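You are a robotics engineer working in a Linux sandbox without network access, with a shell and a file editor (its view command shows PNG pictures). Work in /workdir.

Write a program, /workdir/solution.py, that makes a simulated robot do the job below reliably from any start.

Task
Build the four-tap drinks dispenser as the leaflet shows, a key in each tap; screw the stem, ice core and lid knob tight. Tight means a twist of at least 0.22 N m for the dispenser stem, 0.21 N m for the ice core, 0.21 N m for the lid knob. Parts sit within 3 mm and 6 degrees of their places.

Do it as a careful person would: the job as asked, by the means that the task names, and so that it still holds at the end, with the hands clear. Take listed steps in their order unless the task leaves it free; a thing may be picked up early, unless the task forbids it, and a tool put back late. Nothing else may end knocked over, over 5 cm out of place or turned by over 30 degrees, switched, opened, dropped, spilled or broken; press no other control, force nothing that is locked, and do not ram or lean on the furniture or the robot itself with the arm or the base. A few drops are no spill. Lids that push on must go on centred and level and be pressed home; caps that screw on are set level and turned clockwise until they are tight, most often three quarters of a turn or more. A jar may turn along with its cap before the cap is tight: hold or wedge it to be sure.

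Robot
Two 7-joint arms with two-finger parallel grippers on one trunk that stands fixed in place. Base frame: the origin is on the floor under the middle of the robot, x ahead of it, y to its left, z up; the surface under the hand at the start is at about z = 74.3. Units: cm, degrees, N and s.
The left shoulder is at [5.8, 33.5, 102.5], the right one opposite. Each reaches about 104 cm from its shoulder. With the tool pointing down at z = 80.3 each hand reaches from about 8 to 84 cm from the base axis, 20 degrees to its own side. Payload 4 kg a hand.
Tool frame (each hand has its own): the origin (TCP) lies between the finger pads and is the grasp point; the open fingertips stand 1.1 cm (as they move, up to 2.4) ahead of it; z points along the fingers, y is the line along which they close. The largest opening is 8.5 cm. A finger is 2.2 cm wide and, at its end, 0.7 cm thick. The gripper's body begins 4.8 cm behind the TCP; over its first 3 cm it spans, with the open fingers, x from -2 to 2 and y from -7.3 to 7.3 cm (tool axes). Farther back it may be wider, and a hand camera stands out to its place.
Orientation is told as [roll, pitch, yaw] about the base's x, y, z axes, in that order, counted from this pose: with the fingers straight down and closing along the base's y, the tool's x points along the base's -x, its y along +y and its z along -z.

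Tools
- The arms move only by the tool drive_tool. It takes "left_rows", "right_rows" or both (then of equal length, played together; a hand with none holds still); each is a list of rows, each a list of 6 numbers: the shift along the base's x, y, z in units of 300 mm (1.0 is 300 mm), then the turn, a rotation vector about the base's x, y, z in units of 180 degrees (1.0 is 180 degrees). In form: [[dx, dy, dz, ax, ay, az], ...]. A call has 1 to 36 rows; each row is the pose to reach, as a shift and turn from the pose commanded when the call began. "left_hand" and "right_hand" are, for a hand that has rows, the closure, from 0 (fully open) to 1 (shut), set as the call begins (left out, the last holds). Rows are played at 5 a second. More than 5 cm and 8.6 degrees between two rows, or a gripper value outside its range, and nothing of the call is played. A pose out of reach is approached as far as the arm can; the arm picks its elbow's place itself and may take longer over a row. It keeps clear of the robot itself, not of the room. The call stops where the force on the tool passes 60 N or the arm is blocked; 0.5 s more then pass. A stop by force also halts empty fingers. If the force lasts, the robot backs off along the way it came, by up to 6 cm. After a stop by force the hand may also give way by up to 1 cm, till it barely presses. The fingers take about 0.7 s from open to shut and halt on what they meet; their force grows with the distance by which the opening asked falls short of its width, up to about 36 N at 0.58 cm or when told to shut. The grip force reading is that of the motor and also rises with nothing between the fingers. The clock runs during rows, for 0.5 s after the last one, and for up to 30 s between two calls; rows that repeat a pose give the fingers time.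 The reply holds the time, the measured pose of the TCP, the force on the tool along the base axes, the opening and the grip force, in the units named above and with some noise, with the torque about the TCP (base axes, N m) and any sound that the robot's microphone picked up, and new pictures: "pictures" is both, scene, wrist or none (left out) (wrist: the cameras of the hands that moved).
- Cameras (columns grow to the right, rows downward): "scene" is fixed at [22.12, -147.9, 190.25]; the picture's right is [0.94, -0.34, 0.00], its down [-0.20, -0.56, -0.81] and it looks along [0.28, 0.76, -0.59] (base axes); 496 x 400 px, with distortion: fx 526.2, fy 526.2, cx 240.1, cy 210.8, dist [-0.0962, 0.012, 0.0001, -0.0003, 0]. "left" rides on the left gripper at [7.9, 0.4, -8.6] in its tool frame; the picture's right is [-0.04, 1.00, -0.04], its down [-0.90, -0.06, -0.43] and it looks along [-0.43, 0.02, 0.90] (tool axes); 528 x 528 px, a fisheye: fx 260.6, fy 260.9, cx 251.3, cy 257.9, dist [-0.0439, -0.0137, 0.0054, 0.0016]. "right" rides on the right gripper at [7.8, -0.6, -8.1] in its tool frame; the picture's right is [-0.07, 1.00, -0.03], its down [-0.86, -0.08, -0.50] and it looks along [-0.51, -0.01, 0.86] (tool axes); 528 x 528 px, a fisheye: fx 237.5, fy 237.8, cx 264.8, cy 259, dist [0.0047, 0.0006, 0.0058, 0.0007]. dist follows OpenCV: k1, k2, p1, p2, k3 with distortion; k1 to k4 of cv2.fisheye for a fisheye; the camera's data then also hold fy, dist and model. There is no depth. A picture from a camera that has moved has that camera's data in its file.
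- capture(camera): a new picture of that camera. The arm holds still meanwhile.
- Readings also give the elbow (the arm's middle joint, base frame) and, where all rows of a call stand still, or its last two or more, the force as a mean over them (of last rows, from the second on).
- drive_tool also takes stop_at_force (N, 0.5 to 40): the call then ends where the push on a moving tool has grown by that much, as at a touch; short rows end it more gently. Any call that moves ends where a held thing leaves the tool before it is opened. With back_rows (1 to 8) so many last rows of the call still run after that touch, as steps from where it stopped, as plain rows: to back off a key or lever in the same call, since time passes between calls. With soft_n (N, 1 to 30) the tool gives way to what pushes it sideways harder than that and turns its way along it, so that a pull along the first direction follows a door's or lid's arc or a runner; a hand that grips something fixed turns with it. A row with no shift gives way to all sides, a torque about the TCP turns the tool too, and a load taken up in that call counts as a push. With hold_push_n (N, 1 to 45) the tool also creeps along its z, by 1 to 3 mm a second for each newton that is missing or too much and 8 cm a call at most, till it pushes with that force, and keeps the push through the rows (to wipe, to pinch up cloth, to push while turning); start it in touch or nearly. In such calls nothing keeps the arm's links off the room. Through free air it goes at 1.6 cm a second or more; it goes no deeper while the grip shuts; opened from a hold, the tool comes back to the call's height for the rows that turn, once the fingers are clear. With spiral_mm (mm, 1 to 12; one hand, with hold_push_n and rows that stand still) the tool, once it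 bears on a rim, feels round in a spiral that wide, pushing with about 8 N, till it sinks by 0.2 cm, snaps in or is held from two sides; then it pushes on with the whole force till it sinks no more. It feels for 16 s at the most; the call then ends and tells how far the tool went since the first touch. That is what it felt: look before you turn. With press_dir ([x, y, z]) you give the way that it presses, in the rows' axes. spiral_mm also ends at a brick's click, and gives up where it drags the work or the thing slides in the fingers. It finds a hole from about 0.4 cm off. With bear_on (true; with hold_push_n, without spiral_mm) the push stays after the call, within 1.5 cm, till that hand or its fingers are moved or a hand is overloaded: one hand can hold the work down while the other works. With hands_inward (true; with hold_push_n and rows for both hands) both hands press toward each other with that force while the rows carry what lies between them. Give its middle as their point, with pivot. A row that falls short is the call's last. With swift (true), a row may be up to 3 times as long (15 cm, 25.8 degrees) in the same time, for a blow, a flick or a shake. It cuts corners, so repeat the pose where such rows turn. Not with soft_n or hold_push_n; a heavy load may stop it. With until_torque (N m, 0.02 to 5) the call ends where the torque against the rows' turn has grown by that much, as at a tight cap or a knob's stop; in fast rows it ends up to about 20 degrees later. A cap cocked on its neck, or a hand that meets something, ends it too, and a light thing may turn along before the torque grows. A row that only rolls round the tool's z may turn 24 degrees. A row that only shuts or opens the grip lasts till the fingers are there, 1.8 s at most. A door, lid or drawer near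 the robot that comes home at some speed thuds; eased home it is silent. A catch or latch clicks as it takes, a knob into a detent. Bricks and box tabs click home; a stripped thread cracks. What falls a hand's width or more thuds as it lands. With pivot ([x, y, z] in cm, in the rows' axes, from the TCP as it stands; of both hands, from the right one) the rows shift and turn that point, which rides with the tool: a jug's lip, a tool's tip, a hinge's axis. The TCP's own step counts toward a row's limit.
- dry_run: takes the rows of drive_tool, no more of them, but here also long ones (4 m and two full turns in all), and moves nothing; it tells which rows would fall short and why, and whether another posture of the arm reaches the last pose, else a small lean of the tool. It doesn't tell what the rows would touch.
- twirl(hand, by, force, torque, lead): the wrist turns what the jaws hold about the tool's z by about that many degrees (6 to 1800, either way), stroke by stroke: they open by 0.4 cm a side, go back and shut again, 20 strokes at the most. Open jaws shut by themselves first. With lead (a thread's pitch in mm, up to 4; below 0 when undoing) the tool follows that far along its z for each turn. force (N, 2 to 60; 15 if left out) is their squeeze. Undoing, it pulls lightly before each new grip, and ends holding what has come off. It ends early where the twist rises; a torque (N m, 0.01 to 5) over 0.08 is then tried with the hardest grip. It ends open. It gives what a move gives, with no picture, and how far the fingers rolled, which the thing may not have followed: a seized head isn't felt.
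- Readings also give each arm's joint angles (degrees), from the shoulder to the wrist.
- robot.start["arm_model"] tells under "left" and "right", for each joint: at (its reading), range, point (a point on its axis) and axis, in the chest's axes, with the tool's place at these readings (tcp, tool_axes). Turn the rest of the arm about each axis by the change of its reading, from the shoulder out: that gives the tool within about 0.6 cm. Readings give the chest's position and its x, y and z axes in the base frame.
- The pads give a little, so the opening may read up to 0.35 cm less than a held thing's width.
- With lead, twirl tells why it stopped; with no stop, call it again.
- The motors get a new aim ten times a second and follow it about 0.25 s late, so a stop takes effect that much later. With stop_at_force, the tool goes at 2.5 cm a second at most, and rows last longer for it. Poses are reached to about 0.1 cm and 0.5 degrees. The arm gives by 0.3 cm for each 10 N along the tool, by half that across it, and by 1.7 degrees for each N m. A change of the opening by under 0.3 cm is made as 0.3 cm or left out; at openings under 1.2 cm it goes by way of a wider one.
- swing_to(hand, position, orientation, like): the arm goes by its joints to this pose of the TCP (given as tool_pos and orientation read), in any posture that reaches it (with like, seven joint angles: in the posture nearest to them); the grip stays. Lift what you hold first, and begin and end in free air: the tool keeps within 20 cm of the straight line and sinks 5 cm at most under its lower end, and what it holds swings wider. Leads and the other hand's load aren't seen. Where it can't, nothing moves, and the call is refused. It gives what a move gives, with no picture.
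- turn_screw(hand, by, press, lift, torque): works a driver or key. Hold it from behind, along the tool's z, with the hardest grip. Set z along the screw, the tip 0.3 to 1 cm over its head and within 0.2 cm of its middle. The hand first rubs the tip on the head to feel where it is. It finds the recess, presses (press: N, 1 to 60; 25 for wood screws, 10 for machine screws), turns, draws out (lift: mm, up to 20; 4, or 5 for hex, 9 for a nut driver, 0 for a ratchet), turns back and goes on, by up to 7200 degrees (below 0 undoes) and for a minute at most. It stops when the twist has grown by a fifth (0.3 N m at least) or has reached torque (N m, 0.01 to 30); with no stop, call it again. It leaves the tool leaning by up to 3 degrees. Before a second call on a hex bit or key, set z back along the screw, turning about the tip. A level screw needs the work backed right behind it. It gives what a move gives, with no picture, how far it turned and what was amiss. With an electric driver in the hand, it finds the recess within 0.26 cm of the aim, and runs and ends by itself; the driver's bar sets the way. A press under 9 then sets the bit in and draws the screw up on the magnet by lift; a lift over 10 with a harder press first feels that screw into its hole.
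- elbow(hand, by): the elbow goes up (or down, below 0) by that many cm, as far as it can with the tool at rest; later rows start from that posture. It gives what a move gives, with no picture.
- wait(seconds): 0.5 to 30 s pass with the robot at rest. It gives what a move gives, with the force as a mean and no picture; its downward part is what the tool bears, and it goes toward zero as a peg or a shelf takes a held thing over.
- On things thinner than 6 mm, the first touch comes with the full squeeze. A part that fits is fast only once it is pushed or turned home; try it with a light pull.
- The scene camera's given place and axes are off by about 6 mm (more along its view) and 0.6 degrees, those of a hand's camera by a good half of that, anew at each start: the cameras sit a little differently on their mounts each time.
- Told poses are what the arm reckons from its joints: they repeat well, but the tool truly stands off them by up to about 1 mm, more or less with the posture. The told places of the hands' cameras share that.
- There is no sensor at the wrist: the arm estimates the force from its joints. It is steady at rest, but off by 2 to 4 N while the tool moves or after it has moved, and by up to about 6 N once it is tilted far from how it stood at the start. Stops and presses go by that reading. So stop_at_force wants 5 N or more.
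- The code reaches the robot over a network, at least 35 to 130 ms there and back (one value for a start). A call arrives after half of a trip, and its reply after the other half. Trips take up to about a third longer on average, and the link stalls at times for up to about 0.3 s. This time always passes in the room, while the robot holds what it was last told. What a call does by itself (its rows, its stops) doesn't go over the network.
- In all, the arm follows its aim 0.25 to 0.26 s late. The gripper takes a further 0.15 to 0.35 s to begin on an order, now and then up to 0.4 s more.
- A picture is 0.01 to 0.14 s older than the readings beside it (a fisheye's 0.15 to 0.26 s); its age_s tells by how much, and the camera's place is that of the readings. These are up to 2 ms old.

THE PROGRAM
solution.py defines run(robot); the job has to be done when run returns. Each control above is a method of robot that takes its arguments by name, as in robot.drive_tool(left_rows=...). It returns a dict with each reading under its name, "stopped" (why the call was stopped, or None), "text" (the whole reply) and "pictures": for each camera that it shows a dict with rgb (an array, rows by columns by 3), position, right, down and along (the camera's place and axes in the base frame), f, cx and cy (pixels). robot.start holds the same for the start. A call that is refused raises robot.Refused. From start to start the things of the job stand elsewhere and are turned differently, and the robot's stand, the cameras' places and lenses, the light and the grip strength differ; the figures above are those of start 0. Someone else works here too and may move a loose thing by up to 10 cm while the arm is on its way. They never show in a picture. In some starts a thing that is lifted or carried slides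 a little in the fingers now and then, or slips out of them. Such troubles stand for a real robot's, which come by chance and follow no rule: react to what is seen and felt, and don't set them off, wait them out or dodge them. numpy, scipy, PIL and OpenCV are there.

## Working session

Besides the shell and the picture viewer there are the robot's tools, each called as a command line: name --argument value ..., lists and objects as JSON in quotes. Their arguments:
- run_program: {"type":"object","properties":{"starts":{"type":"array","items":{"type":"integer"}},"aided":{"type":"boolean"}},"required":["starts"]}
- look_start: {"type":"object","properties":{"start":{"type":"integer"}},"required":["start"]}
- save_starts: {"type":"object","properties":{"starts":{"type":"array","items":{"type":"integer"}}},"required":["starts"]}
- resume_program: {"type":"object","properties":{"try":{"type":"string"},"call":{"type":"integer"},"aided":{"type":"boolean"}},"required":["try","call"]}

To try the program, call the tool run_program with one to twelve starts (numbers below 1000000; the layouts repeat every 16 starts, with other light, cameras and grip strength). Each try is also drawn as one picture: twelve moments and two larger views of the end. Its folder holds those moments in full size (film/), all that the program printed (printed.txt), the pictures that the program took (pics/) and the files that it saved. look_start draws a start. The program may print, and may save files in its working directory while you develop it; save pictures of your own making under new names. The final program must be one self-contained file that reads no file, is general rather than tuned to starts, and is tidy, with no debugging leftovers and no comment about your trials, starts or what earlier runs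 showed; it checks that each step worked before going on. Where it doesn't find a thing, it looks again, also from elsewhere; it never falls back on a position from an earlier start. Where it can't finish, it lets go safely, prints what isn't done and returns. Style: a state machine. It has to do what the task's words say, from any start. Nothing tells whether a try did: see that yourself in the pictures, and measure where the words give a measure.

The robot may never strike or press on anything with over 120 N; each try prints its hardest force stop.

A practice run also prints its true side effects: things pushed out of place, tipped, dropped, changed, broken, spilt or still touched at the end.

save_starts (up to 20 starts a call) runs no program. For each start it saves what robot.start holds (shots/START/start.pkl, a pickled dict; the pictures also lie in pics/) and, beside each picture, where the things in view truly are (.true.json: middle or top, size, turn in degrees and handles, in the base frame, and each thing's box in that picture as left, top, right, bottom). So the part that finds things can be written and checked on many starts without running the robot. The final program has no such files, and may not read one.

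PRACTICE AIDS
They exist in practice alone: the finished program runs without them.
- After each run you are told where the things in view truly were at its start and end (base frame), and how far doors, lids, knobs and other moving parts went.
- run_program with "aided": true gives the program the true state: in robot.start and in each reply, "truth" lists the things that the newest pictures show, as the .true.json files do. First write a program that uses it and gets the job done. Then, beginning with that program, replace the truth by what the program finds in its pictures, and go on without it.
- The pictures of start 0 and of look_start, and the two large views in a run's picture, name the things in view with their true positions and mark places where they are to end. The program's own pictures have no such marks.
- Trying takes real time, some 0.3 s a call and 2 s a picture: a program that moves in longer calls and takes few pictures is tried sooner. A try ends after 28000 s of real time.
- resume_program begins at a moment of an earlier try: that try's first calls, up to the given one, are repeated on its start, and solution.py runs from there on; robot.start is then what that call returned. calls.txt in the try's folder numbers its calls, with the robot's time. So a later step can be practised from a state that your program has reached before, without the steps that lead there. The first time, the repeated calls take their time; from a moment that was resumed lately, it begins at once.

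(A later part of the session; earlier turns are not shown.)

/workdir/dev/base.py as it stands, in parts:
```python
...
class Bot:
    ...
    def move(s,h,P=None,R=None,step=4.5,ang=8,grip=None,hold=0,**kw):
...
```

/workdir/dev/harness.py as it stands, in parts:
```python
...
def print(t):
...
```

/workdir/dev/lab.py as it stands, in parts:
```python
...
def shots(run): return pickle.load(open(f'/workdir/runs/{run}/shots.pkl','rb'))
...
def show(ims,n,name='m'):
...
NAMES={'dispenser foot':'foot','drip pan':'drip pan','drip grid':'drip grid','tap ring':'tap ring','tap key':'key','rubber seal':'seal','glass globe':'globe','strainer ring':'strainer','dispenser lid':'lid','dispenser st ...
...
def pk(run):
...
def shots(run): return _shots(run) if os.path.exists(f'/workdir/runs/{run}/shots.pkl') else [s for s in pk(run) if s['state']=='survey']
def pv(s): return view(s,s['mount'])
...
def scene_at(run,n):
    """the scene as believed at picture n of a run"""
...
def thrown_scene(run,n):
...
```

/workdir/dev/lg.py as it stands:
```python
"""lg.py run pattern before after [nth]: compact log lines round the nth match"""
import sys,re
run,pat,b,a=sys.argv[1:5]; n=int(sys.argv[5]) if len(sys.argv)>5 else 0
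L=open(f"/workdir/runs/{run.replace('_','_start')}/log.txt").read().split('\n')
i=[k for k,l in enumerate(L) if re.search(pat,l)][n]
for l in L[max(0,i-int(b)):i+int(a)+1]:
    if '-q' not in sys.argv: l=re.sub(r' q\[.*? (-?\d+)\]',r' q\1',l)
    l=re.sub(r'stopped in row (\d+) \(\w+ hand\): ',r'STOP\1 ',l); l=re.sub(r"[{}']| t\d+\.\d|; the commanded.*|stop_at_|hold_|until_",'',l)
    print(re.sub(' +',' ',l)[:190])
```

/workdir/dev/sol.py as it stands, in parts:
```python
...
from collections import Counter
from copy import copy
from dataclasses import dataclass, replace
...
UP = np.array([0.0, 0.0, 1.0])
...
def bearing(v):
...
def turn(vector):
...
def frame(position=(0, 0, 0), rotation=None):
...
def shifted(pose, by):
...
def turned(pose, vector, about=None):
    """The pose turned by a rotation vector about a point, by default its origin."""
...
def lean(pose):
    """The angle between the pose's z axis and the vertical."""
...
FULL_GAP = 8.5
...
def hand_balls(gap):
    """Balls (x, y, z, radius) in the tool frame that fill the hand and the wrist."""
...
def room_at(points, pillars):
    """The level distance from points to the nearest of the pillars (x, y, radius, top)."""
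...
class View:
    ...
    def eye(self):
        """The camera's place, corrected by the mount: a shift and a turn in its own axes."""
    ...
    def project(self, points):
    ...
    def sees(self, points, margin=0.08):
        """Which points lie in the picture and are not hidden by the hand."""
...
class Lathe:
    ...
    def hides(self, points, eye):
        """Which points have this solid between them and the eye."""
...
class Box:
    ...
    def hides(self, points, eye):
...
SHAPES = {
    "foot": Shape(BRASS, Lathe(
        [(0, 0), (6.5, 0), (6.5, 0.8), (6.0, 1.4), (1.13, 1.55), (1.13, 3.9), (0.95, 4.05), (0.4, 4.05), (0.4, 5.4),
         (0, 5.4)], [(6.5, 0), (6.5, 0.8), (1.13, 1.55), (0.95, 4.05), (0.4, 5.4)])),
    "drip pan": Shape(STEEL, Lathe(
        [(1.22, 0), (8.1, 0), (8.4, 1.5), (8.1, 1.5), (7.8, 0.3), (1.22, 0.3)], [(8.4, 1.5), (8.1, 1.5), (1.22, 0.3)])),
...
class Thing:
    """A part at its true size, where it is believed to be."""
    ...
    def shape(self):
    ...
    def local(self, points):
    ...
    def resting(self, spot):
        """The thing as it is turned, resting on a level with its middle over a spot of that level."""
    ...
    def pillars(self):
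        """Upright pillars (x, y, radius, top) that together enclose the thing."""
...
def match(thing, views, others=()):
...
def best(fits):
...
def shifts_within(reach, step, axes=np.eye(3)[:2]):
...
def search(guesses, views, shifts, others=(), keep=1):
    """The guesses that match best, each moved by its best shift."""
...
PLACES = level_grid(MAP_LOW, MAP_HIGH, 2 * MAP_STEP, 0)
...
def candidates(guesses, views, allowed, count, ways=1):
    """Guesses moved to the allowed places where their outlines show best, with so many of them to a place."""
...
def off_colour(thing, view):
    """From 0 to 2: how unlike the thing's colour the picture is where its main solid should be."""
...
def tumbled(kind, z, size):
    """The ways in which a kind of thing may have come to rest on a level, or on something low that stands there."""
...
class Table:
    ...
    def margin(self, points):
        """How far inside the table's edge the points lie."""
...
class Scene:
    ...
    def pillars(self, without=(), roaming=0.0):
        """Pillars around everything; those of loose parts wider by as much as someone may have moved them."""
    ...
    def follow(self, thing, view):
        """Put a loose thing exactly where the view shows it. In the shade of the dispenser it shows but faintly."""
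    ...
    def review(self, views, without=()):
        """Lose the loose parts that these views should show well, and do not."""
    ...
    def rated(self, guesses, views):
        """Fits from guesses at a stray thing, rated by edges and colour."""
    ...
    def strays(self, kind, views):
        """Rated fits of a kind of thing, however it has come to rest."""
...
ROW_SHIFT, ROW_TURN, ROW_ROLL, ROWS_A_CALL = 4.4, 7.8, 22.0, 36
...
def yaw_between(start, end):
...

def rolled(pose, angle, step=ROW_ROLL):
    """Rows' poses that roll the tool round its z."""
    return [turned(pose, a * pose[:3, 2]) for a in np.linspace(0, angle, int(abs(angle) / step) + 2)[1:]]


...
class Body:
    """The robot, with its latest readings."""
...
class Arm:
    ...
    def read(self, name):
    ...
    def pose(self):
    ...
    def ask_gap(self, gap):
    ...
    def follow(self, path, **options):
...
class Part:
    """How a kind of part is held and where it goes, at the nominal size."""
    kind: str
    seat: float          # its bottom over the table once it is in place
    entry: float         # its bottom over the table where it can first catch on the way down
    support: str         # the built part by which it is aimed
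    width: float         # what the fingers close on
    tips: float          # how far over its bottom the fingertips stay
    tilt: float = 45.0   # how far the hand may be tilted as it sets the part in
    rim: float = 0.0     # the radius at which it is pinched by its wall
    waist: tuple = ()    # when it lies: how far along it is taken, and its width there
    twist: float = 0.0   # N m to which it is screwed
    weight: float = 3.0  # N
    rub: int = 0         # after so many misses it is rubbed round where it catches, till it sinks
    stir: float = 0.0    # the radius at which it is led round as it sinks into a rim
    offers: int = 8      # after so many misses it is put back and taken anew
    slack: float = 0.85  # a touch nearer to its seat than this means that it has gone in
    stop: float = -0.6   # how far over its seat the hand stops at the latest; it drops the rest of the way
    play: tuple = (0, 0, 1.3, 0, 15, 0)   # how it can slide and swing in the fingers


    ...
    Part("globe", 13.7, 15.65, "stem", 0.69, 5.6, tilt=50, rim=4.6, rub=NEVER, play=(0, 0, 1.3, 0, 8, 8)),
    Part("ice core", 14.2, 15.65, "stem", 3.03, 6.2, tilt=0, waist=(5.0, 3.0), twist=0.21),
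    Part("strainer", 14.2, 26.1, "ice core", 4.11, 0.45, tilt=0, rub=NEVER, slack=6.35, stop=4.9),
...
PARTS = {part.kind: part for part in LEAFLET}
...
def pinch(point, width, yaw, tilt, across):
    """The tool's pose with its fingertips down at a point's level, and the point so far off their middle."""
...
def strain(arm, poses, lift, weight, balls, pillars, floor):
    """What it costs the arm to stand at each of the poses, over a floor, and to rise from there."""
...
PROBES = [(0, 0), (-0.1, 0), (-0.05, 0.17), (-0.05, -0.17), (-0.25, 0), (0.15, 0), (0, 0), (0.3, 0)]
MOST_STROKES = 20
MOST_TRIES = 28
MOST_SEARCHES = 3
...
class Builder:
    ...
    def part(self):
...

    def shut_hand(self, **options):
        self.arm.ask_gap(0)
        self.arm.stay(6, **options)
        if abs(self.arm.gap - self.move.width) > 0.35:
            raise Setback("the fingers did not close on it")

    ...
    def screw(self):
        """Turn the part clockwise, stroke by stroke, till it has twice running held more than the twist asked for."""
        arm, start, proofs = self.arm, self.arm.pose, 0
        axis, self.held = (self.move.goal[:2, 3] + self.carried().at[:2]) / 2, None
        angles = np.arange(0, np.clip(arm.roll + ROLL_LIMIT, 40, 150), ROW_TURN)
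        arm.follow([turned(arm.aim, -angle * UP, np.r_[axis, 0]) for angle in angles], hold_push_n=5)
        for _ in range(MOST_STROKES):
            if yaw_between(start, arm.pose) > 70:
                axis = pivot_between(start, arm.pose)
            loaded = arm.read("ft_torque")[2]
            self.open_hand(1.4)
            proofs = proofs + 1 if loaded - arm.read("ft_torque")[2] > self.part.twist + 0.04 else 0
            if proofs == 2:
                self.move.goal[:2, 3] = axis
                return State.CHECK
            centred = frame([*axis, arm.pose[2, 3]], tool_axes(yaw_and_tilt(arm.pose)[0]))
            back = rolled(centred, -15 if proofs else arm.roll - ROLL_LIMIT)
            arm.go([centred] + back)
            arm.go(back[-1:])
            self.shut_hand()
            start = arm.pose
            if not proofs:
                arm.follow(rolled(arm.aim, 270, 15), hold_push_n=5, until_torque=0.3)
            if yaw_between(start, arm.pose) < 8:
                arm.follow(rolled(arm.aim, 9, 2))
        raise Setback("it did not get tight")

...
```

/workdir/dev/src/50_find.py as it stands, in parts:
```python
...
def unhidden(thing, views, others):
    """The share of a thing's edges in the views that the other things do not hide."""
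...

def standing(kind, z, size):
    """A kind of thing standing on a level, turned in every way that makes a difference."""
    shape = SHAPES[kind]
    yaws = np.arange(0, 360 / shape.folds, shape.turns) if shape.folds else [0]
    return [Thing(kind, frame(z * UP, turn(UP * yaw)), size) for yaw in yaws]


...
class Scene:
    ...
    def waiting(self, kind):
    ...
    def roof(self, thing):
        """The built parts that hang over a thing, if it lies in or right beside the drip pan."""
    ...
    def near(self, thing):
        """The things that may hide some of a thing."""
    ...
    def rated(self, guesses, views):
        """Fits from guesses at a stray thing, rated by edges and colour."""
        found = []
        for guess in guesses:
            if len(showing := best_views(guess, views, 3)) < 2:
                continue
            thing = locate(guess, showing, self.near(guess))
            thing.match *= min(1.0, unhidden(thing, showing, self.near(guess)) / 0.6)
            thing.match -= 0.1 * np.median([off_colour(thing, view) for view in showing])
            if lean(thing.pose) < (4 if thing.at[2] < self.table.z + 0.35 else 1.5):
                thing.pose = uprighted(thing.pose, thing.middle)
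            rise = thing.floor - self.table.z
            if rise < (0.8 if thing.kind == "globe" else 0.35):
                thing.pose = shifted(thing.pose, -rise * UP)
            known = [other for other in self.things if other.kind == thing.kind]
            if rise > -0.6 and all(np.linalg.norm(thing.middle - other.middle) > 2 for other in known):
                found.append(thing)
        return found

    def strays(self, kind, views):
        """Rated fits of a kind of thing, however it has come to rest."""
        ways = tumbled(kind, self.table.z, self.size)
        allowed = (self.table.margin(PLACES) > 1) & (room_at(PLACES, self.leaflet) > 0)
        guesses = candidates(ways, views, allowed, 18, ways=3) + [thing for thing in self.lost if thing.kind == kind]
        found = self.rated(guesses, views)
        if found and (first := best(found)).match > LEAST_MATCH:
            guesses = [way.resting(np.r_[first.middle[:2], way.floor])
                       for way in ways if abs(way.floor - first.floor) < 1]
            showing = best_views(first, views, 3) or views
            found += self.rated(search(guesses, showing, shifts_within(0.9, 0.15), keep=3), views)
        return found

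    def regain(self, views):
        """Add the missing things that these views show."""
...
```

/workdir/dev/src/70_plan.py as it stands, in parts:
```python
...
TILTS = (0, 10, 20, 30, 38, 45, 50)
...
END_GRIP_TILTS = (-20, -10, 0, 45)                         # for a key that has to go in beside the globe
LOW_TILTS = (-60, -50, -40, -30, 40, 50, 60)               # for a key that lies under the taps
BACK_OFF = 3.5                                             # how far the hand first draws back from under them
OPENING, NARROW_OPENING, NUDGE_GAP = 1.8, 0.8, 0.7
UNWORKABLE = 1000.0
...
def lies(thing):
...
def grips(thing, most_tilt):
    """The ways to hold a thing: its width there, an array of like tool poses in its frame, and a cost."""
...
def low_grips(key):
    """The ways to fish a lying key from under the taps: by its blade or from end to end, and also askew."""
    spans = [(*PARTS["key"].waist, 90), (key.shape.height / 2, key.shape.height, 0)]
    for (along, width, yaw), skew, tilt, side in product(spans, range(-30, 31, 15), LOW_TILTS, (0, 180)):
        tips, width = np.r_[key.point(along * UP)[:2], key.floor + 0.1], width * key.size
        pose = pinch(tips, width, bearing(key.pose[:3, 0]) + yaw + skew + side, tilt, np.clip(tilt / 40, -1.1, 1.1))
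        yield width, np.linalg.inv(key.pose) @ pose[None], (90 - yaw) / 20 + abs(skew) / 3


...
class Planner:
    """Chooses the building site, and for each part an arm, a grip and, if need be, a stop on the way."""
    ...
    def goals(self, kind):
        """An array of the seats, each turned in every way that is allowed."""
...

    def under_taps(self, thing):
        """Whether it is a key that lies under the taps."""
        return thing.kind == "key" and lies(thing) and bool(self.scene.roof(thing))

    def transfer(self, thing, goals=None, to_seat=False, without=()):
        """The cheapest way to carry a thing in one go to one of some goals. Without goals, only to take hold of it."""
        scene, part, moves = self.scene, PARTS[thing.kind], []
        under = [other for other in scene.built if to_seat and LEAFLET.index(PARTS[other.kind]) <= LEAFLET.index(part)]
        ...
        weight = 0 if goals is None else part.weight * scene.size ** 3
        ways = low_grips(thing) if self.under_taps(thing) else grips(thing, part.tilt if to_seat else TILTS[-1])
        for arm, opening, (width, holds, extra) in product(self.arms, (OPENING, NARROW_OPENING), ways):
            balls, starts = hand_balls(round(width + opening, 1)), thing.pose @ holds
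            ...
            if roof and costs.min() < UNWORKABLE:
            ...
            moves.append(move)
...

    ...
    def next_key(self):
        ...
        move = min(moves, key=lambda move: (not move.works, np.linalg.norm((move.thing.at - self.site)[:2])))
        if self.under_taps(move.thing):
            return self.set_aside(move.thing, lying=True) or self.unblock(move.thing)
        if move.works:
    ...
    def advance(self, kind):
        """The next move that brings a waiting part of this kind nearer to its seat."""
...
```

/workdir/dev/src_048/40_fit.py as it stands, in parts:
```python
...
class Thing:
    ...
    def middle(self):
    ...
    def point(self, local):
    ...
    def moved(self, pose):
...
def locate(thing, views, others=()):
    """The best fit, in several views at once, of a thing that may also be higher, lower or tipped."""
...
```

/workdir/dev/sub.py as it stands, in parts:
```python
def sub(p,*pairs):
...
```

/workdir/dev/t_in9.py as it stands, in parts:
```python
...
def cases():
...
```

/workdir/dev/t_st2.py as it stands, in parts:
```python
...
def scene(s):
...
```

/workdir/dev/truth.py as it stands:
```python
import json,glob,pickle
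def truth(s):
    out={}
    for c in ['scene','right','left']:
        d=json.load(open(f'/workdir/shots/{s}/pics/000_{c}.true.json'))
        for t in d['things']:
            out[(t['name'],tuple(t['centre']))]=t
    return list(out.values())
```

```bash
cd /workdir/dev; cp -r src src_054; head -32 src/10_geometry.py; python - <<'EOF'
from sub import *
sub('60_arms.py',
('''def rolled(pose, angle, step=ROW_ROLL):
    """Rows' poses that roll the tool round its z."""
    return [turned(pose, a * pose[:3, 2]) for a in np.linspace(0, angle, int(abs(angle) / step) + 2)[1:]]
''','''def rolled(pose, angle, step=ROW_ROLL, pitch=0.0):
    """Rows' poses that roll the tool round its z, and follow a thread of some pitch along it."""
    return [pose @ frame(a / 360 * pitch * UP, turn(a * UP))
            for a in np.linspace(0, angle, int(abs(angle) / step) + 2)[1:]]
'''))
sub('80_machine.py',
('''MOST_STROKES = 20
''','''STROKE, THREAD_PITCH, LIGHT_SQUEEZE = 262.0, 0.175, 0.2
MOST_STROKES = 20
'''),
('''    def shut_hand(self, **options):
        self.arm.ask_gap(0)
''','''    def shut_hand(self, squeeze=FULL_GAP, **options):
        self.arm.ask_gap(self.move.width - squeeze)
'''),
('''        """Turn the part clockwise, stroke by stroke, till it has twice running held more than the twist asked for."""
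''','''        """Turn the part clockwise, stroke by stroke, till it has twice running held more than the twist asked for.

        The ice core is spun home in a light grip that then slips, so as to rattle the keys as little as may be.
        """
'''),
('''            self.shut_hand()
            start = arm.pose
            if not proofs:
                arm.follow(rolled(arm.aim, 270, 15), hold_push_n=5, until_torque=0.3)
            if yaw_between(start, arm.pose) < 8:
                arm.follow(rolled(arm.aim, 9, 2))
''','''            spin = self.part.kind == "ice core" and not proofs
            self.shut_hand(LIGHT_SQUEEZE if spin else FULL_GAP)
            start = arm.pose
            with suppress(Slipped):
                if spin:
                    arm.follow(rolled(arm.aim, STROKE, pitch=THREAD_PITCH))
                    self.shut_hand()
                elif not proofs:
                    arm.follow(rolled(arm.aim, STROKE, 10), hold_push_n=5, until_torque=0.3)
                arm.follow(rolled(arm.aim, self.part.proof, 2.1))
'''))
sub('70_plan.py',
('''    weight: float = 3.0  # N
''','''    proof: float = 9.0   # by how many degrees the hand is wound up to prove that twist
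    weight: float = 3.0  # N
'''),
('''waist=(5.0, 3.0), twist=0.21),''','''waist=(5.0, 3.0), twist=0.21, proof=6.0),'''))
EOF
sed -i 's/^from copy import copy/from contextlib import suppress\nfrom copy import copy/' src/10_geometry.py; ./build.sh; grep -n "suppress" sol.py; ./ev.sh 051 'KEYS|FOUND' 110 | awk '/start73/{f=1} /start75/{f=0} f' | head -24
```

```text
"""Builds the four-tap drinks dispenser in the leaflet's order.

The hand cameras find each part by fitting a model of its shape to the edges
in their pictures. A state machine takes every part through find, grasp, carry,
insert, screw, release and check. Lengths are in cm, angles in degrees, and
poses are 4 x 4 matrices in the base frame unless a name says otherwise.
"""
import math
from collections import Counter
from copy import copy
from dataclasses import dataclass, replace
from enum import Enum, auto
from functools import cached_property, lru_cache, partial
from itertools import combinations, permutations, product

import cv2
import numpy as np
from scipy import fft, ndimage
from scipy.spatial import cKDTree
from scipy.spatial.transform import Rotation

UP = np.array([0.0, 0.0, 1.0])
FINGERS_DOWN = np.diag([-1.0, 1.0, -1.0])


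class Setback(Exception):
    """A step did not work and has to be tried anew."""


class Slipped(Setback):
    """The held part has left the fingers."""

10:from contextlib import suppress
2205:            with suppress(Slipped):
== 051_start73: Not done: key, straine spirals 0
!! aim tap ring: it slipped out of the fingers')
 FOUND v[45, 46, 47] tap ring m0.75 lean 0 rise 0.0 err[-0.12 0.08 -0.07] tilt 0
4 !! lower key: it caught on the way down')
2 !! lower seal: it caught on the way down')
!! lower globe: it caught on the way down')
 KEYS v[99, 100, 101, 102] ring 1.0 -37:13.9/2 53:13.9/16 143:-7.0/-6
 KEYS v[103, 104, 105, 106] ring 1.0 -37:-0.6/1 53:0.7/1 143:-1.0/1
 KEYS v[137, 138, 139, 140] ring 0.9 -37:-0.2/1 53:0.7/1 143:-1.0/1
 FOUND v[162, 163, 164] key m0.43 lean 3 rise 0.6 err[-4.48 9.15 1.52] tilt 103
!! grasp key: the fingers did not close on it')
 FOUND v[169, 170, 171] key m0.44 lean 3 rise 0.8 err[-3.78 9.13 1.72] tilt 103
!! approach key: it is not where it was')
 FOUND v[173, 174, 175] knob m0.77 lean 0 rise 0.0 err[-0.06 0.09 -0.08] tilt 0
 KEYS v[206, 207, 208, 209] ring 0.8 -37:-0.4/1 53:0.9/1 143:0.6/1
 KEYS v[243, 244, 245, 246] ring 0.7 -37:-0.2/1 53:0.9/1 143:-0.4/1
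```

```bash
cd /workdir/dev; cut -c1-200 lab.py; cat src/40_fit.py
```

```text
import sys,pickle,glob,os; sys.path.insert(0,'/workdir/dev')
from sol import *
import sol
np.set_printoptions(precision=2,suppress=True,linewidth=200)
def shots(run): return pickle.load(open(f'/workdir/runs/{run}/shots.pkl','rb'))
def view(s,mount=np.zeros(6)):
    if 'picture' in s: return View(s['picture'],s['side'],s['tool'],s['gap'],mount)
    h=s['cam']; r=s['read']
    return View(s,h,frame(r[h+'_tool_pos'],Rotation.from_euler('xyz',r[h+'_orientation'],degrees=True).as_matrix()@FINGERS_DOWN),r[h+'_finger_gap'],mount)
def show(ims,n,name='m'):
    ims=[np.clip(i,0,255).astype(np.uint8) for i in ims]; ims=[i if i.ndim==3 else np.dstack([i]*3) for i in ims]
    h=max(i.shape[0] for i in ims); w=max(i.shape[1] for i in ims)
    ims=[cv2.copyMakeBorder(i,0,h-i.shape[0],0,w-i.shape[1],0) for i in ims]
    while len(ims)%n: ims.append(np.zeros_like(ims[0]))
    cv2.imwrite(f'/workdir/pics/{name}.png',np.vstack([np.hstack(ims[i:i+n]) for i in range(0,len(ims),n)])[...,::-1])
NAMES={'dispenser foot':'foot','drip pan':'drip pan','drip grid':'drip grid','tap ring':'tap ring','tap key':'key','rubber seal':'seal','glass globe':'globe','strainer ring':'strainer','dispenser lid'
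from truth import truth
def true_size(s):
    T={t['name']:t for t in truth(s)}; T0={t['name']:t for t in truth(0)}
    f=lambda T:sum(T[n]['size'][0] for n in('drip pan','drip grid','tap ring','dispenser foot','dispenser lid','glass globe'))+T['ice core']['size'][2]+T['dispenser stem']['size'][2]
    return f(T)/f(T0)
def true_things(tr,size):
    return [Thing(NAMES[t['name']],frame([*t['centre'][:2],t['foot_top_z'][0]],turn(UP*t['yaw'])),size) for t in tr if t['name'] in NAMES]
def overlay(v,things,px=440,others=(),pad=14):
    P=np.vstack([v.project(t.point(t.shape.skin)) for t in things[:1]]); lo=P.min(0)-pad; hi=P.max(0)+pad; w=(hi-lo).max(); lo=(lo+hi)/2-w/2; k=px/w
    im=cv2.warpAffine(v.rgb,np.array([[k,0,-lo[0]*k],[0,k,-lo[1]*k]]),(px,px),flags=cv2.INTER_CUBIC); im=np.clip(im,0,255).astype(np.uint8)
    for t,col in zip(things,[(255,0,255),(0,255,255),(255,0,0)]*9):
        for p in v.project(t.edges(v,[o for o in others if o is not t])[0]): cv2.circle(im,tuple(np.round((p-lo)*k*8).astype(int)),8,col,-1,cv2.LINE_AA,3)
    return im
def pk(run):
    out=[]; 
    with open(glob.glob(f'/workdir/runs/{run}/shots.pk')[0],'rb') as f:
        while True:
            try: out.append(pickle.load(f))
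            except EOFError: return out
_shots=shots
def shots(run): return _shots(run) if os.path.exists(f'/workdir/runs/{run}/shots.pkl') else [s for s in pk(run) if s['state']=='survey']
def pv(s): return view(s,s['mount'])
def mine(s):
    t=[Thing(k,p,s['size']) for k,p,w,m in s['things'] if m]
    if t and s['held'] is not None: t[0].pose=s['tool']@s['held']
    return t
class FakeRobot:
    start=pickle.load(open('/workdir/shots/0/start.pkl','rb'))
def scene_at(run,n):
    """the scene as believed at picture n of a run"""
    P=pk(run); s=P[n]; S=Scene.__new__(Scene); S.size=s['size']; S.lost=[]
    S.loose,S.built,S.fixtures=([Thing(k,p,s['size']) for k,p,w,m in s['things'] if w==c] for c in 'lbf')
    first=next(x for x in P if x['things']); T=[Thing(k,p,s['size']) for k,p,w,m in first['things']]
    S.table=Table([view(x,next(y['mount'] for y in P[::-1] if y['side']==x['side'])) for x in P if x['state']=='survey'],T[0]); S.table.z=s['z']; S.leaflet=S.table.leaflet(T)
    return S
def thrown_scene(run,n):
    S=scene_at(run,n); T=[t for s in pk(run)[n:n+3] for t in s['truth'] if t['name']=='tap key']
    S.loose=[t for t in S.loose if t.kind!='key']; S.built=[t for t in S.built if t.kind!='key' or any(np.linalg.norm(x['centre']-t.middle)<1.5 for x in T)]
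    return S
# ---------------------------------------------------------------- fitting shapes to pictures

@dataclass(eq=False)
class Thing:
    """A part at its true size, where it is believed to be."""
    kind: str
    pose: np.ndarray
    size: float
    match: float = 0.0

    @property
    def shape(self):
        return SHAPES[self.kind]

    @property
    def at(self):
        return self.pose[:3, 3]

    @property
    def middle(self):
        return self.point(UP * self.shape.height / 2)

    @property
    def top(self):
        return self.point(UP * self.shape.height)

    @property
    def floor(self):
        """The height of its lowest point."""
        return self.point(self.shape.skin)[:, 2].min()

    @property
    def radius(self):
        """How far it reaches from its middle, seen from above."""
        return np.linalg.norm((self.point(self.shape.skin) - self.middle)[:, :2], axis=1).max()

    @property
    def certain(self):
        """Whether it matches the pictures too well to be something else."""
        faint = self.shape.tint == GLASS or (self.kind == "key" and lean(self.pose) > 45)
        return self.match > (0.31 if faint else 0.42)

    def point(self, local):
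        return place(self.pose, np.asarray(local) * self.size)

    def local(self, points):
        return (points - self.at) @ self.pose[:3, :3] / self.size

    def moved(self, pose):
        return Thing(self.kind, pose, self.size)

    def resting(self, spot):
        """The thing as it is turned, resting on a level with its middle over a spot of that level."""
        return self.moved(shifted(self.pose, spot - np.r_[self.middle[:2], self.floor]))

    def pillars(self):
        """Upright pillars (x, y, radius, top) that together enclose the thing."""
        discs = self.shape.discs
        middles, radii = self.point(discs[:, :3]), discs[:, 6] * self.size
        rise = np.linalg.norm(discs[:, 3:6] @ self.pose[:2, :3].T, axis=1)
        pillars = np.unique(np.c_[middles[:, :2], radii, middles[:, 2] + radii * rise].round(2), axis=0)
        step = pillars[:, None] - pillars
        encloses = (np.linalg.norm(step[..., :2], axis=-1) <= step[..., 2]) & (step[..., 3] >= 0)
        return pillars[encloses.sum(0) == 1]

    def edges(self, view, others=()):
        """The edge points that the view shows, and the picture's direction across each."""
        points, tangents = self.shape.edges(self.local(view.eye))
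        points, tangents = self.point(points), tangents @ self.pose[:3, :3].T
        shown = view.sees(points)
        for other in others:
            shown &= ~other.shape.hides(other.local(points), other.local(view.eye))
        points = points[shown]
        along = unit(view.project(points + 0.01 * tangents[shown]) - view.project(points))
        return points, along[:, ::-1] * [1, -1]


def edge_support(view, points, across):
    """For each edge point, from -1 to 1: has the picture an edge of that direction there?"""
    doubled = np.stack([across[:, 0] ** 2 - across[:, 1] ** 2, 2 * across[:, 0] * across[:, 1]], -1)
    return (sample(view.directions, view.project(points)) * doubled).sum(-1)


def match(thing, views, others=()):
    support = np.concatenate([edge_support(view, *thing.edges(view, others)) for view in views])
    return float(support.sum() / (len(support) + 10))


def best(fits):
    return max(fits, key=lambda fit: fit.match)


def shifts_within(reach, step, axes=np.eye(3)[:2]):
    steps = np.arange(-round(reach / step), round(reach / step) + 1) * step
    shifts = np.array(list(product(steps, repeat=len(axes)))) @ axes
    return shifts[np.linalg.norm(shifts, axis=1) <= reach + 1e-6]


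def search(guesses, views, shifts, others=(), keep=1):
    """The guesses that match best, each moved by its best shift."""
    found = []
    for guess in guesses:
        total, count = np.zeros(len(shifts)), 10
        for view in views:
            points, across = guess.edges(view, others)
            thin = slice(None, None, len(points) // 150 + 1)
            total += edge_support(view, points[thin] + shifts[:, None], across[thin]).sum(1)
            count += len(points[thin])
        found.append(guess.moved(shifted(guess.pose, shifts[total.argmax()])))
        found[-1].match = total.max() / count
    return sorted(found, key=lambda thing: -thing.match)[:keep]


def pixel_slopes(view, points):
    """How each point's pixel moves with its place: an array of 2 x 3 matrices."""
    return np.stack([view.project(points + 0.01 * e) - view.project(points) for e in np.eye(3)], -1) / 0.01


def motions(points, pivot, axes=np.eye(3)):
    """How points move per cm along, and per degree about, three axes: 3 x 6 matrices."""
    slides = np.broadcast_to(axes.T, (len(points), 3, 3))
    turns = np.stack([np.cross(axis, points - pivot) for axis in axes], -1)
    return np.concatenate([slides, np.radians(turns)], -1)


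def edge_offsets(view, points, across, reach):
    """How many pixels off the nearest clear edge lies from each point, and how clear it is."""
    steps = np.arange(-2 * reach - 1, 2 * reach + 1.1, 0.5)
    line = view.project(points)[:, None] + steps[:, None] * across[:, None]
    along = (across[:, ::-1] * [1, -1])[:, None]
    profile = sum(sample(view.smooth, line + k * along) for k in (-1.2, 0, 1.2)) / 3
    slope = np.linalg.norm(profile[:, 2:] - profile[:, :-2], axis=-1)
    before, here, after = slope[:, :-2], slope[:, 1:-1], slope[:, 2:]
    clear = here ** 2 / (here ** 2 + (view.grain + 1.5) ** 2)
    appeal = clear * here ** 0.4 * np.exp(-0.5 * (steps[2:-2] / reach) ** 2) * ((here >= before) & (here > after))
    peak = np.arange(len(points)), appeal.argmax(1)
    fine = 0.25 * (before - after)[peak] / np.minimum((before + after - 2 * here)[peak], -1e-6)
    return steps[2:-2][peak[1]] + np.clip(fine, -0.25, 0.25), clear[peak] * (appeal[peak] > 0)


def refine(thing, views, spread, others=(), axes=np.eye(3), pivot=None):
    """Move a thing onto the pictures' edges; spread tells how freely it may shift and turn."""
    pivot = thing.middle if pivot is None else pivot
    stiffness, moved = 1 / np.maximum(spread, 1e-4) ** 2, np.zeros(6)
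    for reach in (2.0, 1.5, 1.0, 1.0):
        normal, pull = np.diag(stiffness), -stiffness * moved
        for view in views:
            points, across = thing.edges(view, others)
            if len(points):
                offset, clear = edge_offsets(view, points, across, reach)
                rows = np.einsum("ni,nij,njk->nk", across, pixel_slopes(view, points), motions(points, pivot, axes))
                weight = clear / (1 + (offset / (0.6 * reach)) ** 2) ** 2
                normal, pull = normal + (rows.T * weight) @ rows, pull + (rows.T * weight) @ offset
        step = np.linalg.solve(normal, pull)
        moved += step
        thing = thing.moved(shifted(turned(thing.pose, step[3:] @ axes, pivot), step[:3] @ axes))
        pivot = pivot + step[:3] @ axes
    thing.match = match(thing, views, others)
    return thing


def settle(thing, views, reach, others=()):
    """The best fit of a resting thing within a level distance of where it is believed to be."""
    step = 1.3 * min(np.linalg.norm(view.eye - thing.middle) / view.focal[0] for view in views)
    turns = thing.shape.turns * np.array([0, -0.5, 0.5]) if thing.shape.folds else [0]
    guesses = [thing.moved(turned(thing.pose, UP * angle)) for angle in turns]
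    found = search(guesses, views, shifts_within(reach, step), others)[0]
    return refine(found, views, np.array([0.3, 0.3, 0, 0, 0, 3]), others)


def locate(thing, views, others=()):
    """The best fit, in several views at once, of a thing that may also be higher, lower or tipped."""
    found = search([thing], views, shifts_within(1.05, 0.15, np.eye(3)), others)[0]
    for _ in range(2):
        found = refine(found, views, np.array([0.5, 0.5, 0.5, 6, 6, 6]), others)
    return found


def level_or_cocked(lid, view):
    """The fit of a lid as it is given, unless the view shows clearly that one side rides on the rim."""
    guesses = [lid.moved(turned(lid.pose, 4 * heading(a), lid.at + 4.3 * heading(a - 90))) for a in range(0, 360, 30)]
    level, *cocked = [refine(guess, [view], np.array([0.2, 0.2, 0.3, 1, 1, 0]))
                      for guess in [lid] + search(guesses, [view], shifts_within(0.6, 0.07), keep=3)]
    return best(cocked) if best(cocked).match > level.match + 0.05 else lid


def refit_held(thing, view, pivot, play):
    """A held thing as it was, unless the view shows that it has slid down or swung about the pivot.

    The play tells how far it can do so, along and about: the pads, the closing line, the vertical.
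    """
    closing, play = view.tool[:3, 1], np.array(play, float)
    axes = np.array([unit(np.cross(closing, UP)), closing, UP])
    shares = np.array(list(product(*[np.linspace(-1, 1, 25) if free else [0] for free in play])))
    shares = shares[shares[:, 2] < 0.2]
    slides, swings = (shares * play)[:, :3] @ axes, (shares * play)[:, 3:] @ axes
    points, across = thing.edges(view)
    tried = pivot + slides[:, None] + (points - pivot) @ turn(-swings)
    n = np.argmax(edge_support(view, tried, across).mean(1) - 0.06 * np.linalg.norm(shares, axis=1))
    found = thing.moved(shifted(turned(thing.pose, swings[n], pivot), slides[n]))
    found = refine(found, [view], play / 10, (), axes, pivot + slides[n])
    doubt = min(0.01 + 0.3 * np.linalg.norm(shares[n]), 0.07)
    return found if found.match > match(thing, [view]) + doubt else thing


def best_views(thing, views, count):
    """The nearest views that show nearly all of a thing."""
    skin = thing.point(thing.shape.skin[::3])
    showing = [view for view in views if view.sees(skin).mean() > 0.85]
    return sorted(showing, key=lambda view: np.linalg.norm(view.eye - thing.middle))[:count]
```

```bash
cd /workdir/dev; cat > t_73.py <<'EOF'
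from lab import *
P=pk('051_start73'); S=thrown_scene('051_start73',107)
T=[t for s in P[107:112] for t in s['truth'] if t['name']=='tap key' and t['centre'][2]<80][0]; print({k:T[k] for k in('centre','yaw','tilt')},S.built[0].at, [(t.kind,t.at) for t in S.loose])
c=np.array(T['centre']); ims=[]
for n in range(107,137):
    v=pv(P[n]); k=Thing('key',frame(c-1.7*UP),S.size); hid=any(o.shape.hides(o.local(c[None]),o.local(v.eye))[0] for o in S.things)
    if v.sees(c[None])[0] and np.linalg.norm(v.eye-c)<42:
        print(n,v.eye-c,hid)
        p=v.project(c); ims.append(cv2.warpAffine(v.rgb,np.array([[3,0,150-3*p[0]],[0,3,150-3*p[1]]],float),(300,300),flags=cv2.INTER_CUBIC))
show(ims[:6],3)
EOF
python t_73.py
```

```text
{'centre': [54.3, -34.5, 75.3], 'yaw': -7.0, 'tilt': 103} [ 64.95 -28.93  74.37] [('lid', array([ 76.58, -45.93,  74.37])), ('strainer', array([ 55.67, -57.39,  74.37])), ('knob', array([ 50.6 , -25.99,  74.37]))]
107 [ 8.79 15.67 30.92] False
108 [-3.94  0.57 30.86] False
109 [  7.75 -15.14  30.91] False
111 [-8.13 17.1  30.85] False
117 [ -8.02 -21.92  30.88] False
```

View /workdir/pics/m.png

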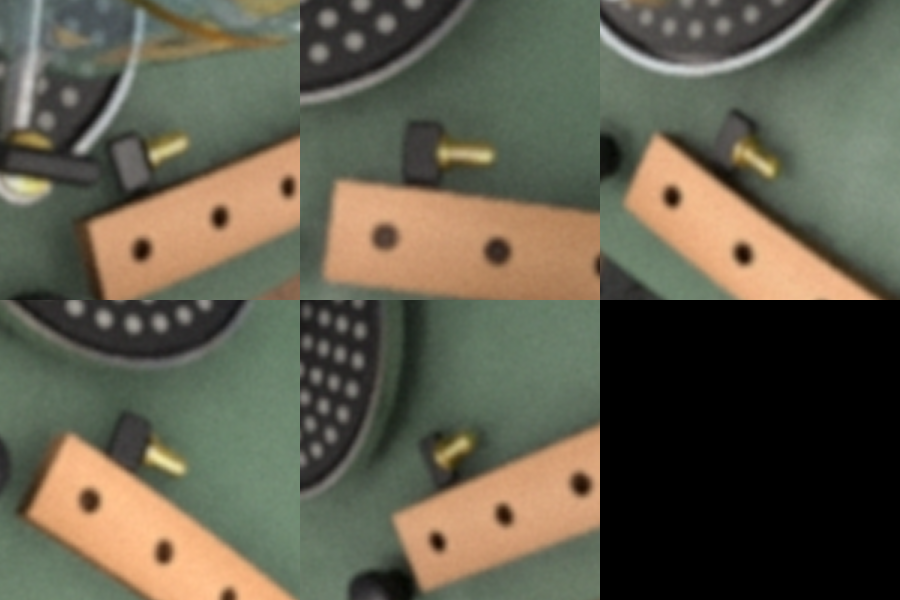

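```bash
cd /workdir/dev; cat > t_73b.py <<'EOF'
from lab import *
P=pk('051_start73'); S=thrown_scene('051_start73',107); c=np.array([54.3,-34.5,75.3]); V=[pv(P[n]) for n in (107,108,109)]
ways=tumbled('key',S.table.z,S.size); allowed=(S.table.margin(PLACES)>1)&(room_at(PLACES,S.leaflet)>0)
G=candidates(ways,V,allowed,60,ways=3)
print([(i,round(lean(g.pose)),round(g.floor-S.table.z,1)) for i,g in enumerate(G) if np.linalg.norm((g.middle-c)[:2])<2])
print(' '.join(f"{min(S.things,key=lambda t:room_at(g.middle,t.pillars())).kind[-4:]}{room_at(g.middle,S.pillars()):.0f}" for g in G[:24]))
for t in S.rated([g for g in G if np.linalg.norm((g.middle-c)[:2])<2],V): print('cand',t.middle-c,lean(t.pose),t.match)
g=search([w.resting(np.r_[c[:2],w.floor]) for w in ways if w.floor<S.table.z+.5],V,shifts_within(.9,.15),keep=3)
for t in S.rated(g,V): print('true',t.middle-c,lean(t.pose),t.match,match(t,V),[round(off_colour(t,v),2) for v in V])
EOF
python t_73b.py
```

```text
[(51, 104, np.float64(0.0)), (55, 0, np.float64(0.0))]
lock-1 lock-1 lock-2 knob-1 lock-1 lock-1 lock-2 lid-1 lid-1 knob-1 lock-1 lock-2 lid-0 knob-1 lock-1 lock-2 lid-2 lid-3  pan-3 lid-2  pan-3 lock-2 lid-1 lock-2
cand [-0.2   0.14 -0.16] 99.93133780405775 0.37834172559905993
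cand [-0.62 -0.55  0.91] 0.0 0.22845130838126232
true [-0.04  0.12 -0.17] 97.1699629414742 0.42201106358843143 0.43790303650122914 [0.21, 0.04, 0.31]
true [-0.28  0.14 -0.16] 97.5826804592272 0.3117370543031297 0.3383747336917612 [0.18, 0.02, 0.34]
true [ 0.01  0.13 -0.19] 87.34603524763614 0.37784899902348007 0.39382252727260564 [0.29, 0.05, 0.42]
```

```bash
cd /workdir/dev; awk '/ FOUND.* key /{f=1} f' ../runs/051_start77/log.txt | grep -vE '^   c[0-9]' | head -16 | cut -c1-150; python lg.py 051_77 '!! lower key' 4 0 -3 | cut -c1-140; echo; for d in ../runs/0[2-5]*; do [ -f $d/log.txt ] && awk -v d=${d##*/} '/ FOUND.* key .*lean (8|9|10|11)[0-9] /{f=1; n=0} f&&/^PLAN key/{p=p" "$0} f&&/!! lower key/{n++} f&&/^PLAN (seal|strainer)|KEYS|^PRINT (Not|The)/{gsub(/\[[^]]*\]|PLAN key|cost.*cpu|right|left|->/,"",p); gsub(/ +/," ",p); print d, n, substr(p,1,90); f=0; p=""}' $d/log.txt; done | head -24
```

```text
 FOUND v[102, 103, 104] key m0.60 lean 99 rise 0.0 err[ 0.05  0.01 -0.1 ] tilt 103
 FIND -> PLAN cpu 7
PLAN key left [ 49.18 -26.91  74.1 ] -> spot [58.03  5.24 74.26] tilt 129 cost 13.5
   fit v[105] key m0.63 d[ 0.   -0.05  0.  ] err[ 0.06 -0.   -0.1 ] tilt 103
   hold v107 key m0.44 err[ 0.06  0.05 -0.07] tilt 102
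   hold v108 key m0.49 err[ 0.    0.04 -0.08] tilt 107
   fit v[109] key m0.55 d[-0.   -0.02 -0.  ] err[-0.01  0.07 -0.09] tilt 103
PLAN key right [58.03  5.22 74.26] -> seat [ 59.55 -26.44  85.06] tilt 64 cost 2.4
   fit v[110] key m0.63 d[ 0.03  0.   -0.  ] err[-0.01  0.07 -0.09] tilt 103
   hold v112 key m0.46 err[ 0.02  0.06 -0.09] tilt 102
   hold v113 key m0.52 err[ 0.06  0.02 -0.04] tilt 1
   fit v[113] tap ring m0.38 d[-0.07  0.13 -0.  ] err[-0.04  0.08 -0.04] tilt 0
!! lower key: Setback('it caught on the way down')
PRINT key, lower: it caught on the way down
 RECOVER -> AIM cpu 0
   hold v114 key m0.41 err[ 0.08  0.   -0.04] tilt 1
 hold v119 key m0.40 err[ 0.06 -0.02 -0.04] tilt 1
 fit v[119] tap ring m0.35 d[-0.07 -0.06 -0. ] err[-0.09 0.08 -0.04] tilt 0
 c298 r 13 [57.78 -24.69 91.05] [-0.3 -63.7 -40.7] F[2.9 -1.7 -2.6] T[0.02 0.01 0.03] g2.61/39.8 q27 
 c299 r 17 force: 6 [57.79 -24.62 90.07] [0.0 -64.1 -41.1] F[2.6 -2.1 -2.6] T[0.03 -0.14 0.14] g2.61/39.6 q25 STOP9 the force on the tool ch
!! lower key: Setback(it caught on the way down)

038_start23 0  spot tilt 120 cost 1.6 spot tilt 104 cost 1.0 spot tilt 104 cost 1.1 spot tilt 104 cost 1
039_start23 3  spot tilt 122 cost 1.6 spot tilt 64 cost 52.2 seat tilt 10 cost 41.6
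041_start23 0  spot tilt 121 cost 1.6 spot tilt 64 cost 52.5 seat tilt 10 cost 41.6
044_start34 0  spot tilt 114 cost 2.9 spot tilt 110 cost 3.0 spot tilt 117 cost 2.5 spot tilt 109 cost 3
050_start65 0  spot tilt 159 cost 9.3 spot tilt 104 cost 2.4 spot tilt 104 cost 1.0 spot tilt 104 cost 1
050_start65 0  seat tilt 64 cost 11.3 seat tilt 54 cost 12.7 seat tilt 46 cost 11.6 seat tilt 46 cost 12
051_start64 0  spot tilt 97 cost 62.6 spot tilt 97 cost 65.1 spot tilt 73 cost 82.3
051_start64 0 
051_start64 0  spot tilt 78 cost 71.8 spot tilt 44 cost 59.1
051_start66 0  spot tilt 73 cost 76.8 spot tilt 73 cost 77.6 spot tilt 46 cost 61.8 spot tilt 73 cost 81
051_start68 0  spot tilt 84 cost 65.5
051_start70 0  spot tilt 74 cost 11.2 spot tilt 74 cost 11.1 spot tilt 74 cost 11.1 spot tilt 74 cost 11
051_start75 0  spot tilt 148 cost 18.8 spot tilt 73 cost 27.7
051_start77 9  spot tilt 129 cost 13.5 seat tilt 64 cost 2.4 seat tilt 64 cost 2.1
051_start77 0  spot tilt 99 cost 11.1 spot tilt 64 cost 5.2 spot tilt 74 cost 4.7 spot tilt 99 cost 13.9
051_start79 0  spot tilt 102 cost 19.8 spot tilt 53 cost 34.0 spot tilt 64 cost 14.6
```

```bash
cd /workdir/dev; python - <<'EOF'
from sub import *
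sub('40_fit.py',
('''    def edges(self, view, others=()):
''','''    def contains(self, points):
        """Which of the points lie inside the thing."""
        eyes = 100 * np.vstack([np.eye(3), -np.eye(3)])
        return np.all([self.shape.hides(self.local(points), eye) for eye in eyes], axis=0)

    def edges(self, view, others=()):
'''))
sub('50_find.py',
('''            thing = locate(guess, showing, self.near(guess))
            thing.match *= min(1.0, unhidden(thing, showing, self.near(guess)) / 0.6)
''','''            others = self.near(guess)
            thing = locate(guess, showing, others)
            if any(other.contains(thing.point(thing.shape.skin)).mean() > 1 / 3 for other in others):
                continue
            thing.match *= min(1.0, unhidden(thing, showing, others) / 0.6)
'''),
('''            if rise < (0.8 if thing.kind == "globe" else 0.35):
                thing.pose = shifted(thing.pose, -rise * UP)
''','''            if rise < (0.8 if thing.kind == "globe" else 0.35):
                thing.pose = at_rest(thing, self.table.z).pose
'''),
('''def standing(kind, z, size):
''','''def at_rest(thing, z):
    """A thing put down on a level. A key that lies there rests on its collar and its blade."""
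    spot = np.r_[thing.middle[:2], z]
    if thing.kind == "key" and 92 < lean(thing.pose) < 116:
        yaw = bearing(thing.pose[:3, 2]) + 90
        thing = thing.moved(frame(rotation=turn(UP * yaw) @ turn([thing.shape.leans[0], 0, 0])))
    return thing.resting(spot)


def standing(kind, z, size):
'''),
('''        guesses = candidates(ways, views, allowed, 18, ways=3) + [thing for thing in self.lost if thing.kind == kind]
''','''        guesses = candidates(ways, views, allowed, 18, ways=3) + [thing for thing in self.lost if thing.kind == kind]
        if SHAPES[kind].radius < 2.5:
            guesses += candidates(ways, views, allowed & (room_at(PLACES, self.pillars()) > 0), 6, ways=2)
'''))
sub('70_plan.py',
('''LOW_TILTS = (-60, -50, -40, -30, 40, 50, 60)               # for a key that lies under the taps
BACK_OFF = 3.5                                             # how far the hand first draws back from under them
''','''LOW_TILTS = (-60, -50, -40, -30, -10, 15, 40, 50, 60)      # for a key that lies in a tight spot
BACK_OFF = 3.5                                             # how far the hand first draws back from under the taps
'''),
('''"""The ways to fish a lying key from under the taps: by''','''"""The ways to fish a lying key out of a tight spot: by'''),
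('''        ways = low_grips(thing) if self.under_taps(thing) else grips(thing, part.tilt if to_seat else TILTS[-1])
''','''        fished = thing.kind == "key" and lies(thing) and (goals is None or lean(goals[0]) > 45)
        ways = low_grips(thing) if fished else grips(thing, part.tilt if to_seat else TILTS[-1])
'''),
('''    def under_taps(self, thing):
        """Whether it is a key that lies under the taps."""
        return thing.kind == "key" and lies(thing) and bool(self.scene.roof(thing))

''',''),
('''        if self.under_taps(move.thing):
''','''        if lies(move.thing) and self.scene.roof(move.thing):
'''))
EOF
./build.sh; cat > t_73c.py <<'EOF'
from lab import *
import time
P=pk('051_start73')
for n in (107,162):
    S=thrown_scene('051_start73',n); V=[pv(P[k]) for k in range(n,n+3)]; t0=time.time(); S.regain(V)
    print(n,[(t.middle,round(lean(t.pose)),round(t.match,2)) for t in S.waiting('key')],round(time.time()-t0))
    if S.waiting('key'):
        t0=time.time(); m=Planner(S,Body(FakeRobot).arms).advance('key'); print(m and (m.arm.side,m.width,m.to_seat,m.cost,m.goal[:3,3],lean(m.goal),180-lean(m.thing.pose@m.grip)),round(time.time()-t0))
EOF
python t_73c.py; cut -c1-220 t_stray.py
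```

```text
107 [(array([ 54.32, -34.37,  75.15]), 104, np.float64(0.43))] 8
None 1
162 [] 8
"""t_stray.py run:n [kind]: strays in the three pictures from n on, and the planner's next move"""
from lab import *
def terr(t,tr):
    c=[x for x in tr if NAMES.get(x['name'])==t.kind]
    if not c: return 'absent'
    x=min(c,key=lambda x:np.linalg.norm(x['centre']-t.middle)); return f"err{t.middle-x['centre']} tilt {x['tilt']}"
if __name__=='__main__':
  ims=[]
  for a in sys.argv[1:]:
    run,n=a.split(':'); run=run.replace('_','_start'); n=int(n); P=pk(run); S=scene_at(run,n); V=[pv(s) for s in P[n:n+3]]; tr=sum((s['truth'] for s in P[n:n+3]),[])
    S.review(V); S.lost=[]
    for kind in sorted(S.missing-{'key block'}):
        F=sorted(S.strays(kind,V),key=lambda t:-t.match); seen=[]
        for t in F:
            if all(np.linalg.norm(t.middle-o.middle)>.5 or abs(lean(t.pose)-lean(o.pose))>6 for o in seen) and len(seen)<3: seen.append(t); print(a,kind,f'm{t.match:.2f} lean {lean(t.pose):.0f} rise {t.floor-S.table.z:.1
        c=[x for x in tr if NAMES.get(x['name'])==kind]
        if F: ims.append(overlay(V[1],F[:1],330,pad=40))
    S.regain(V); kind=LEAFLET[len(S.built)].kind
    if S.waiting(kind):
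        m=Planner(S,Body(FakeRobot).arms).advance(kind); print('  ->',m and (m.thing.kind,m.arm.side,m.opening,round(m.cost,1),round(lean(m.goal))))
  show(ims,min(len(ims),5))
```

```bash
cd /workdir/dev; cat > t_73d.py <<'EOF'
from lab import *
P=pk('051_start73'); S=thrown_scene('051_start73',107); S.regain([pv(P[k]) for k in range(107,110)]); key=S.waiting('key')[0]; arms=Body(FakeRobot).arms; R=[]
spans=[(*PARTS["key"].waist,90),(key.shape.height/2,key.shape.height,0)]; around=S.pillars([key])
for (along,width,yaw),skew,tilt,side,ac in product(spans,range(-30,31,15),range(-60,61,10),(0,180),(-1.0,-.5,0,.5,1.0)):
    tips,width=np.r_[key.point(along*UP)[:2],key.floor+.1],width*key.size
    pose=pinch(tips,width,bearing(key.pose[:3,0])+yaw+skew+side,tilt,ac)
    for arm in arms:
        c=strain(arm,pose[None],5.,3,hand_balls(round(width+.8,1)),around,key.floor)[0]
        if c<1000: R.append((round(c,1),arm.side[0],yaw,skew,tilt,side,ac))
print(len(R),sorted(R)[:8])
EOF
python t_73d.py | sed 's/np.float64//g'
```

```text
0 []
```

```bash
cd /workdir/dev; cat > t_reg.py <<'EOF'
from lab import *
import re
half=int(sys.argv[1]); cases=[]
for d in sorted(glob.glob('/workdir/runs/02[357]_*')+glob.glob('/workdir/runs/04[2478]_*')+glob.glob('/workdir/runs/05[1234]_*')):
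    if not os.path.exists(d+'/shots.pk'): continue
    for m in list(re.finditer(r' FOUND v\[(\d+), \d+, \d+\] ([a-z ]+) m(\S+) lean (\d+) rise (\S+) err\[([^\]]*)\]',open(d+'/log.txt').read()))[:2]:
        if np.linalg.norm([float(x) for x in m[6].split()])<1 and m[2]!='key block' and not(m[2]=='key' and (float(m[5])>2 or int(m[4])<5)): cases.append((os.path.basename(d),int(m[1]),m[2],m[3],m[4]))
for run,n,kind,mt,ln in cases[half::2][:26]:
    P=pk(run); S=scene_at(run,n); V=[pv(s) for s in P[n:n+3]]; tr=sum((s['truth'] for s in P[n:n+3]),[])
    S.review(V); S.lost=[]; F=S.strays(kind,V)
    t=best(F) if F else None; e=t and min(np.linalg.norm(x['centre']-t.middle) for x in tr if NAMES.get(x['name'])==kind)
    print('ok' if t and t.certain and e<.6 else 'BAD',run,n,kind,mt,ln,t and f'-> {t.match:.2f} {lean(t.pose):.0f} e{e:.2f}',flush=True)
EOF
(timeout 560 python t_reg.py 0 > /tmp/r0.txt 2>&1 &) ; timeout 560 python t_reg.py 1 > /tmp/r1.txt 2>&1; sleep 15; cat /tmp/r[01].txt | grep -c ^ok; cat /tmp/r[01].txt | grep -v ^ok | head; grep -h ' key ' /tmp/r[01].txt | head
```

```text
33
BAD 027_start19 98 knob 0.77 0 -> 0.26 3 e31.18
BAD 027_start24 95 knob 0.76 0 -> 0.30 6 e24.22
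ok 044_start34 93 key 0.56 104 -> 0.56 104 e0.12
ok 044_start34 129 key 0.57 100 -> 0.57 104 e0.14
ok 051_start77 102 key 0.60 99 -> 0.60 104 e0.10
```

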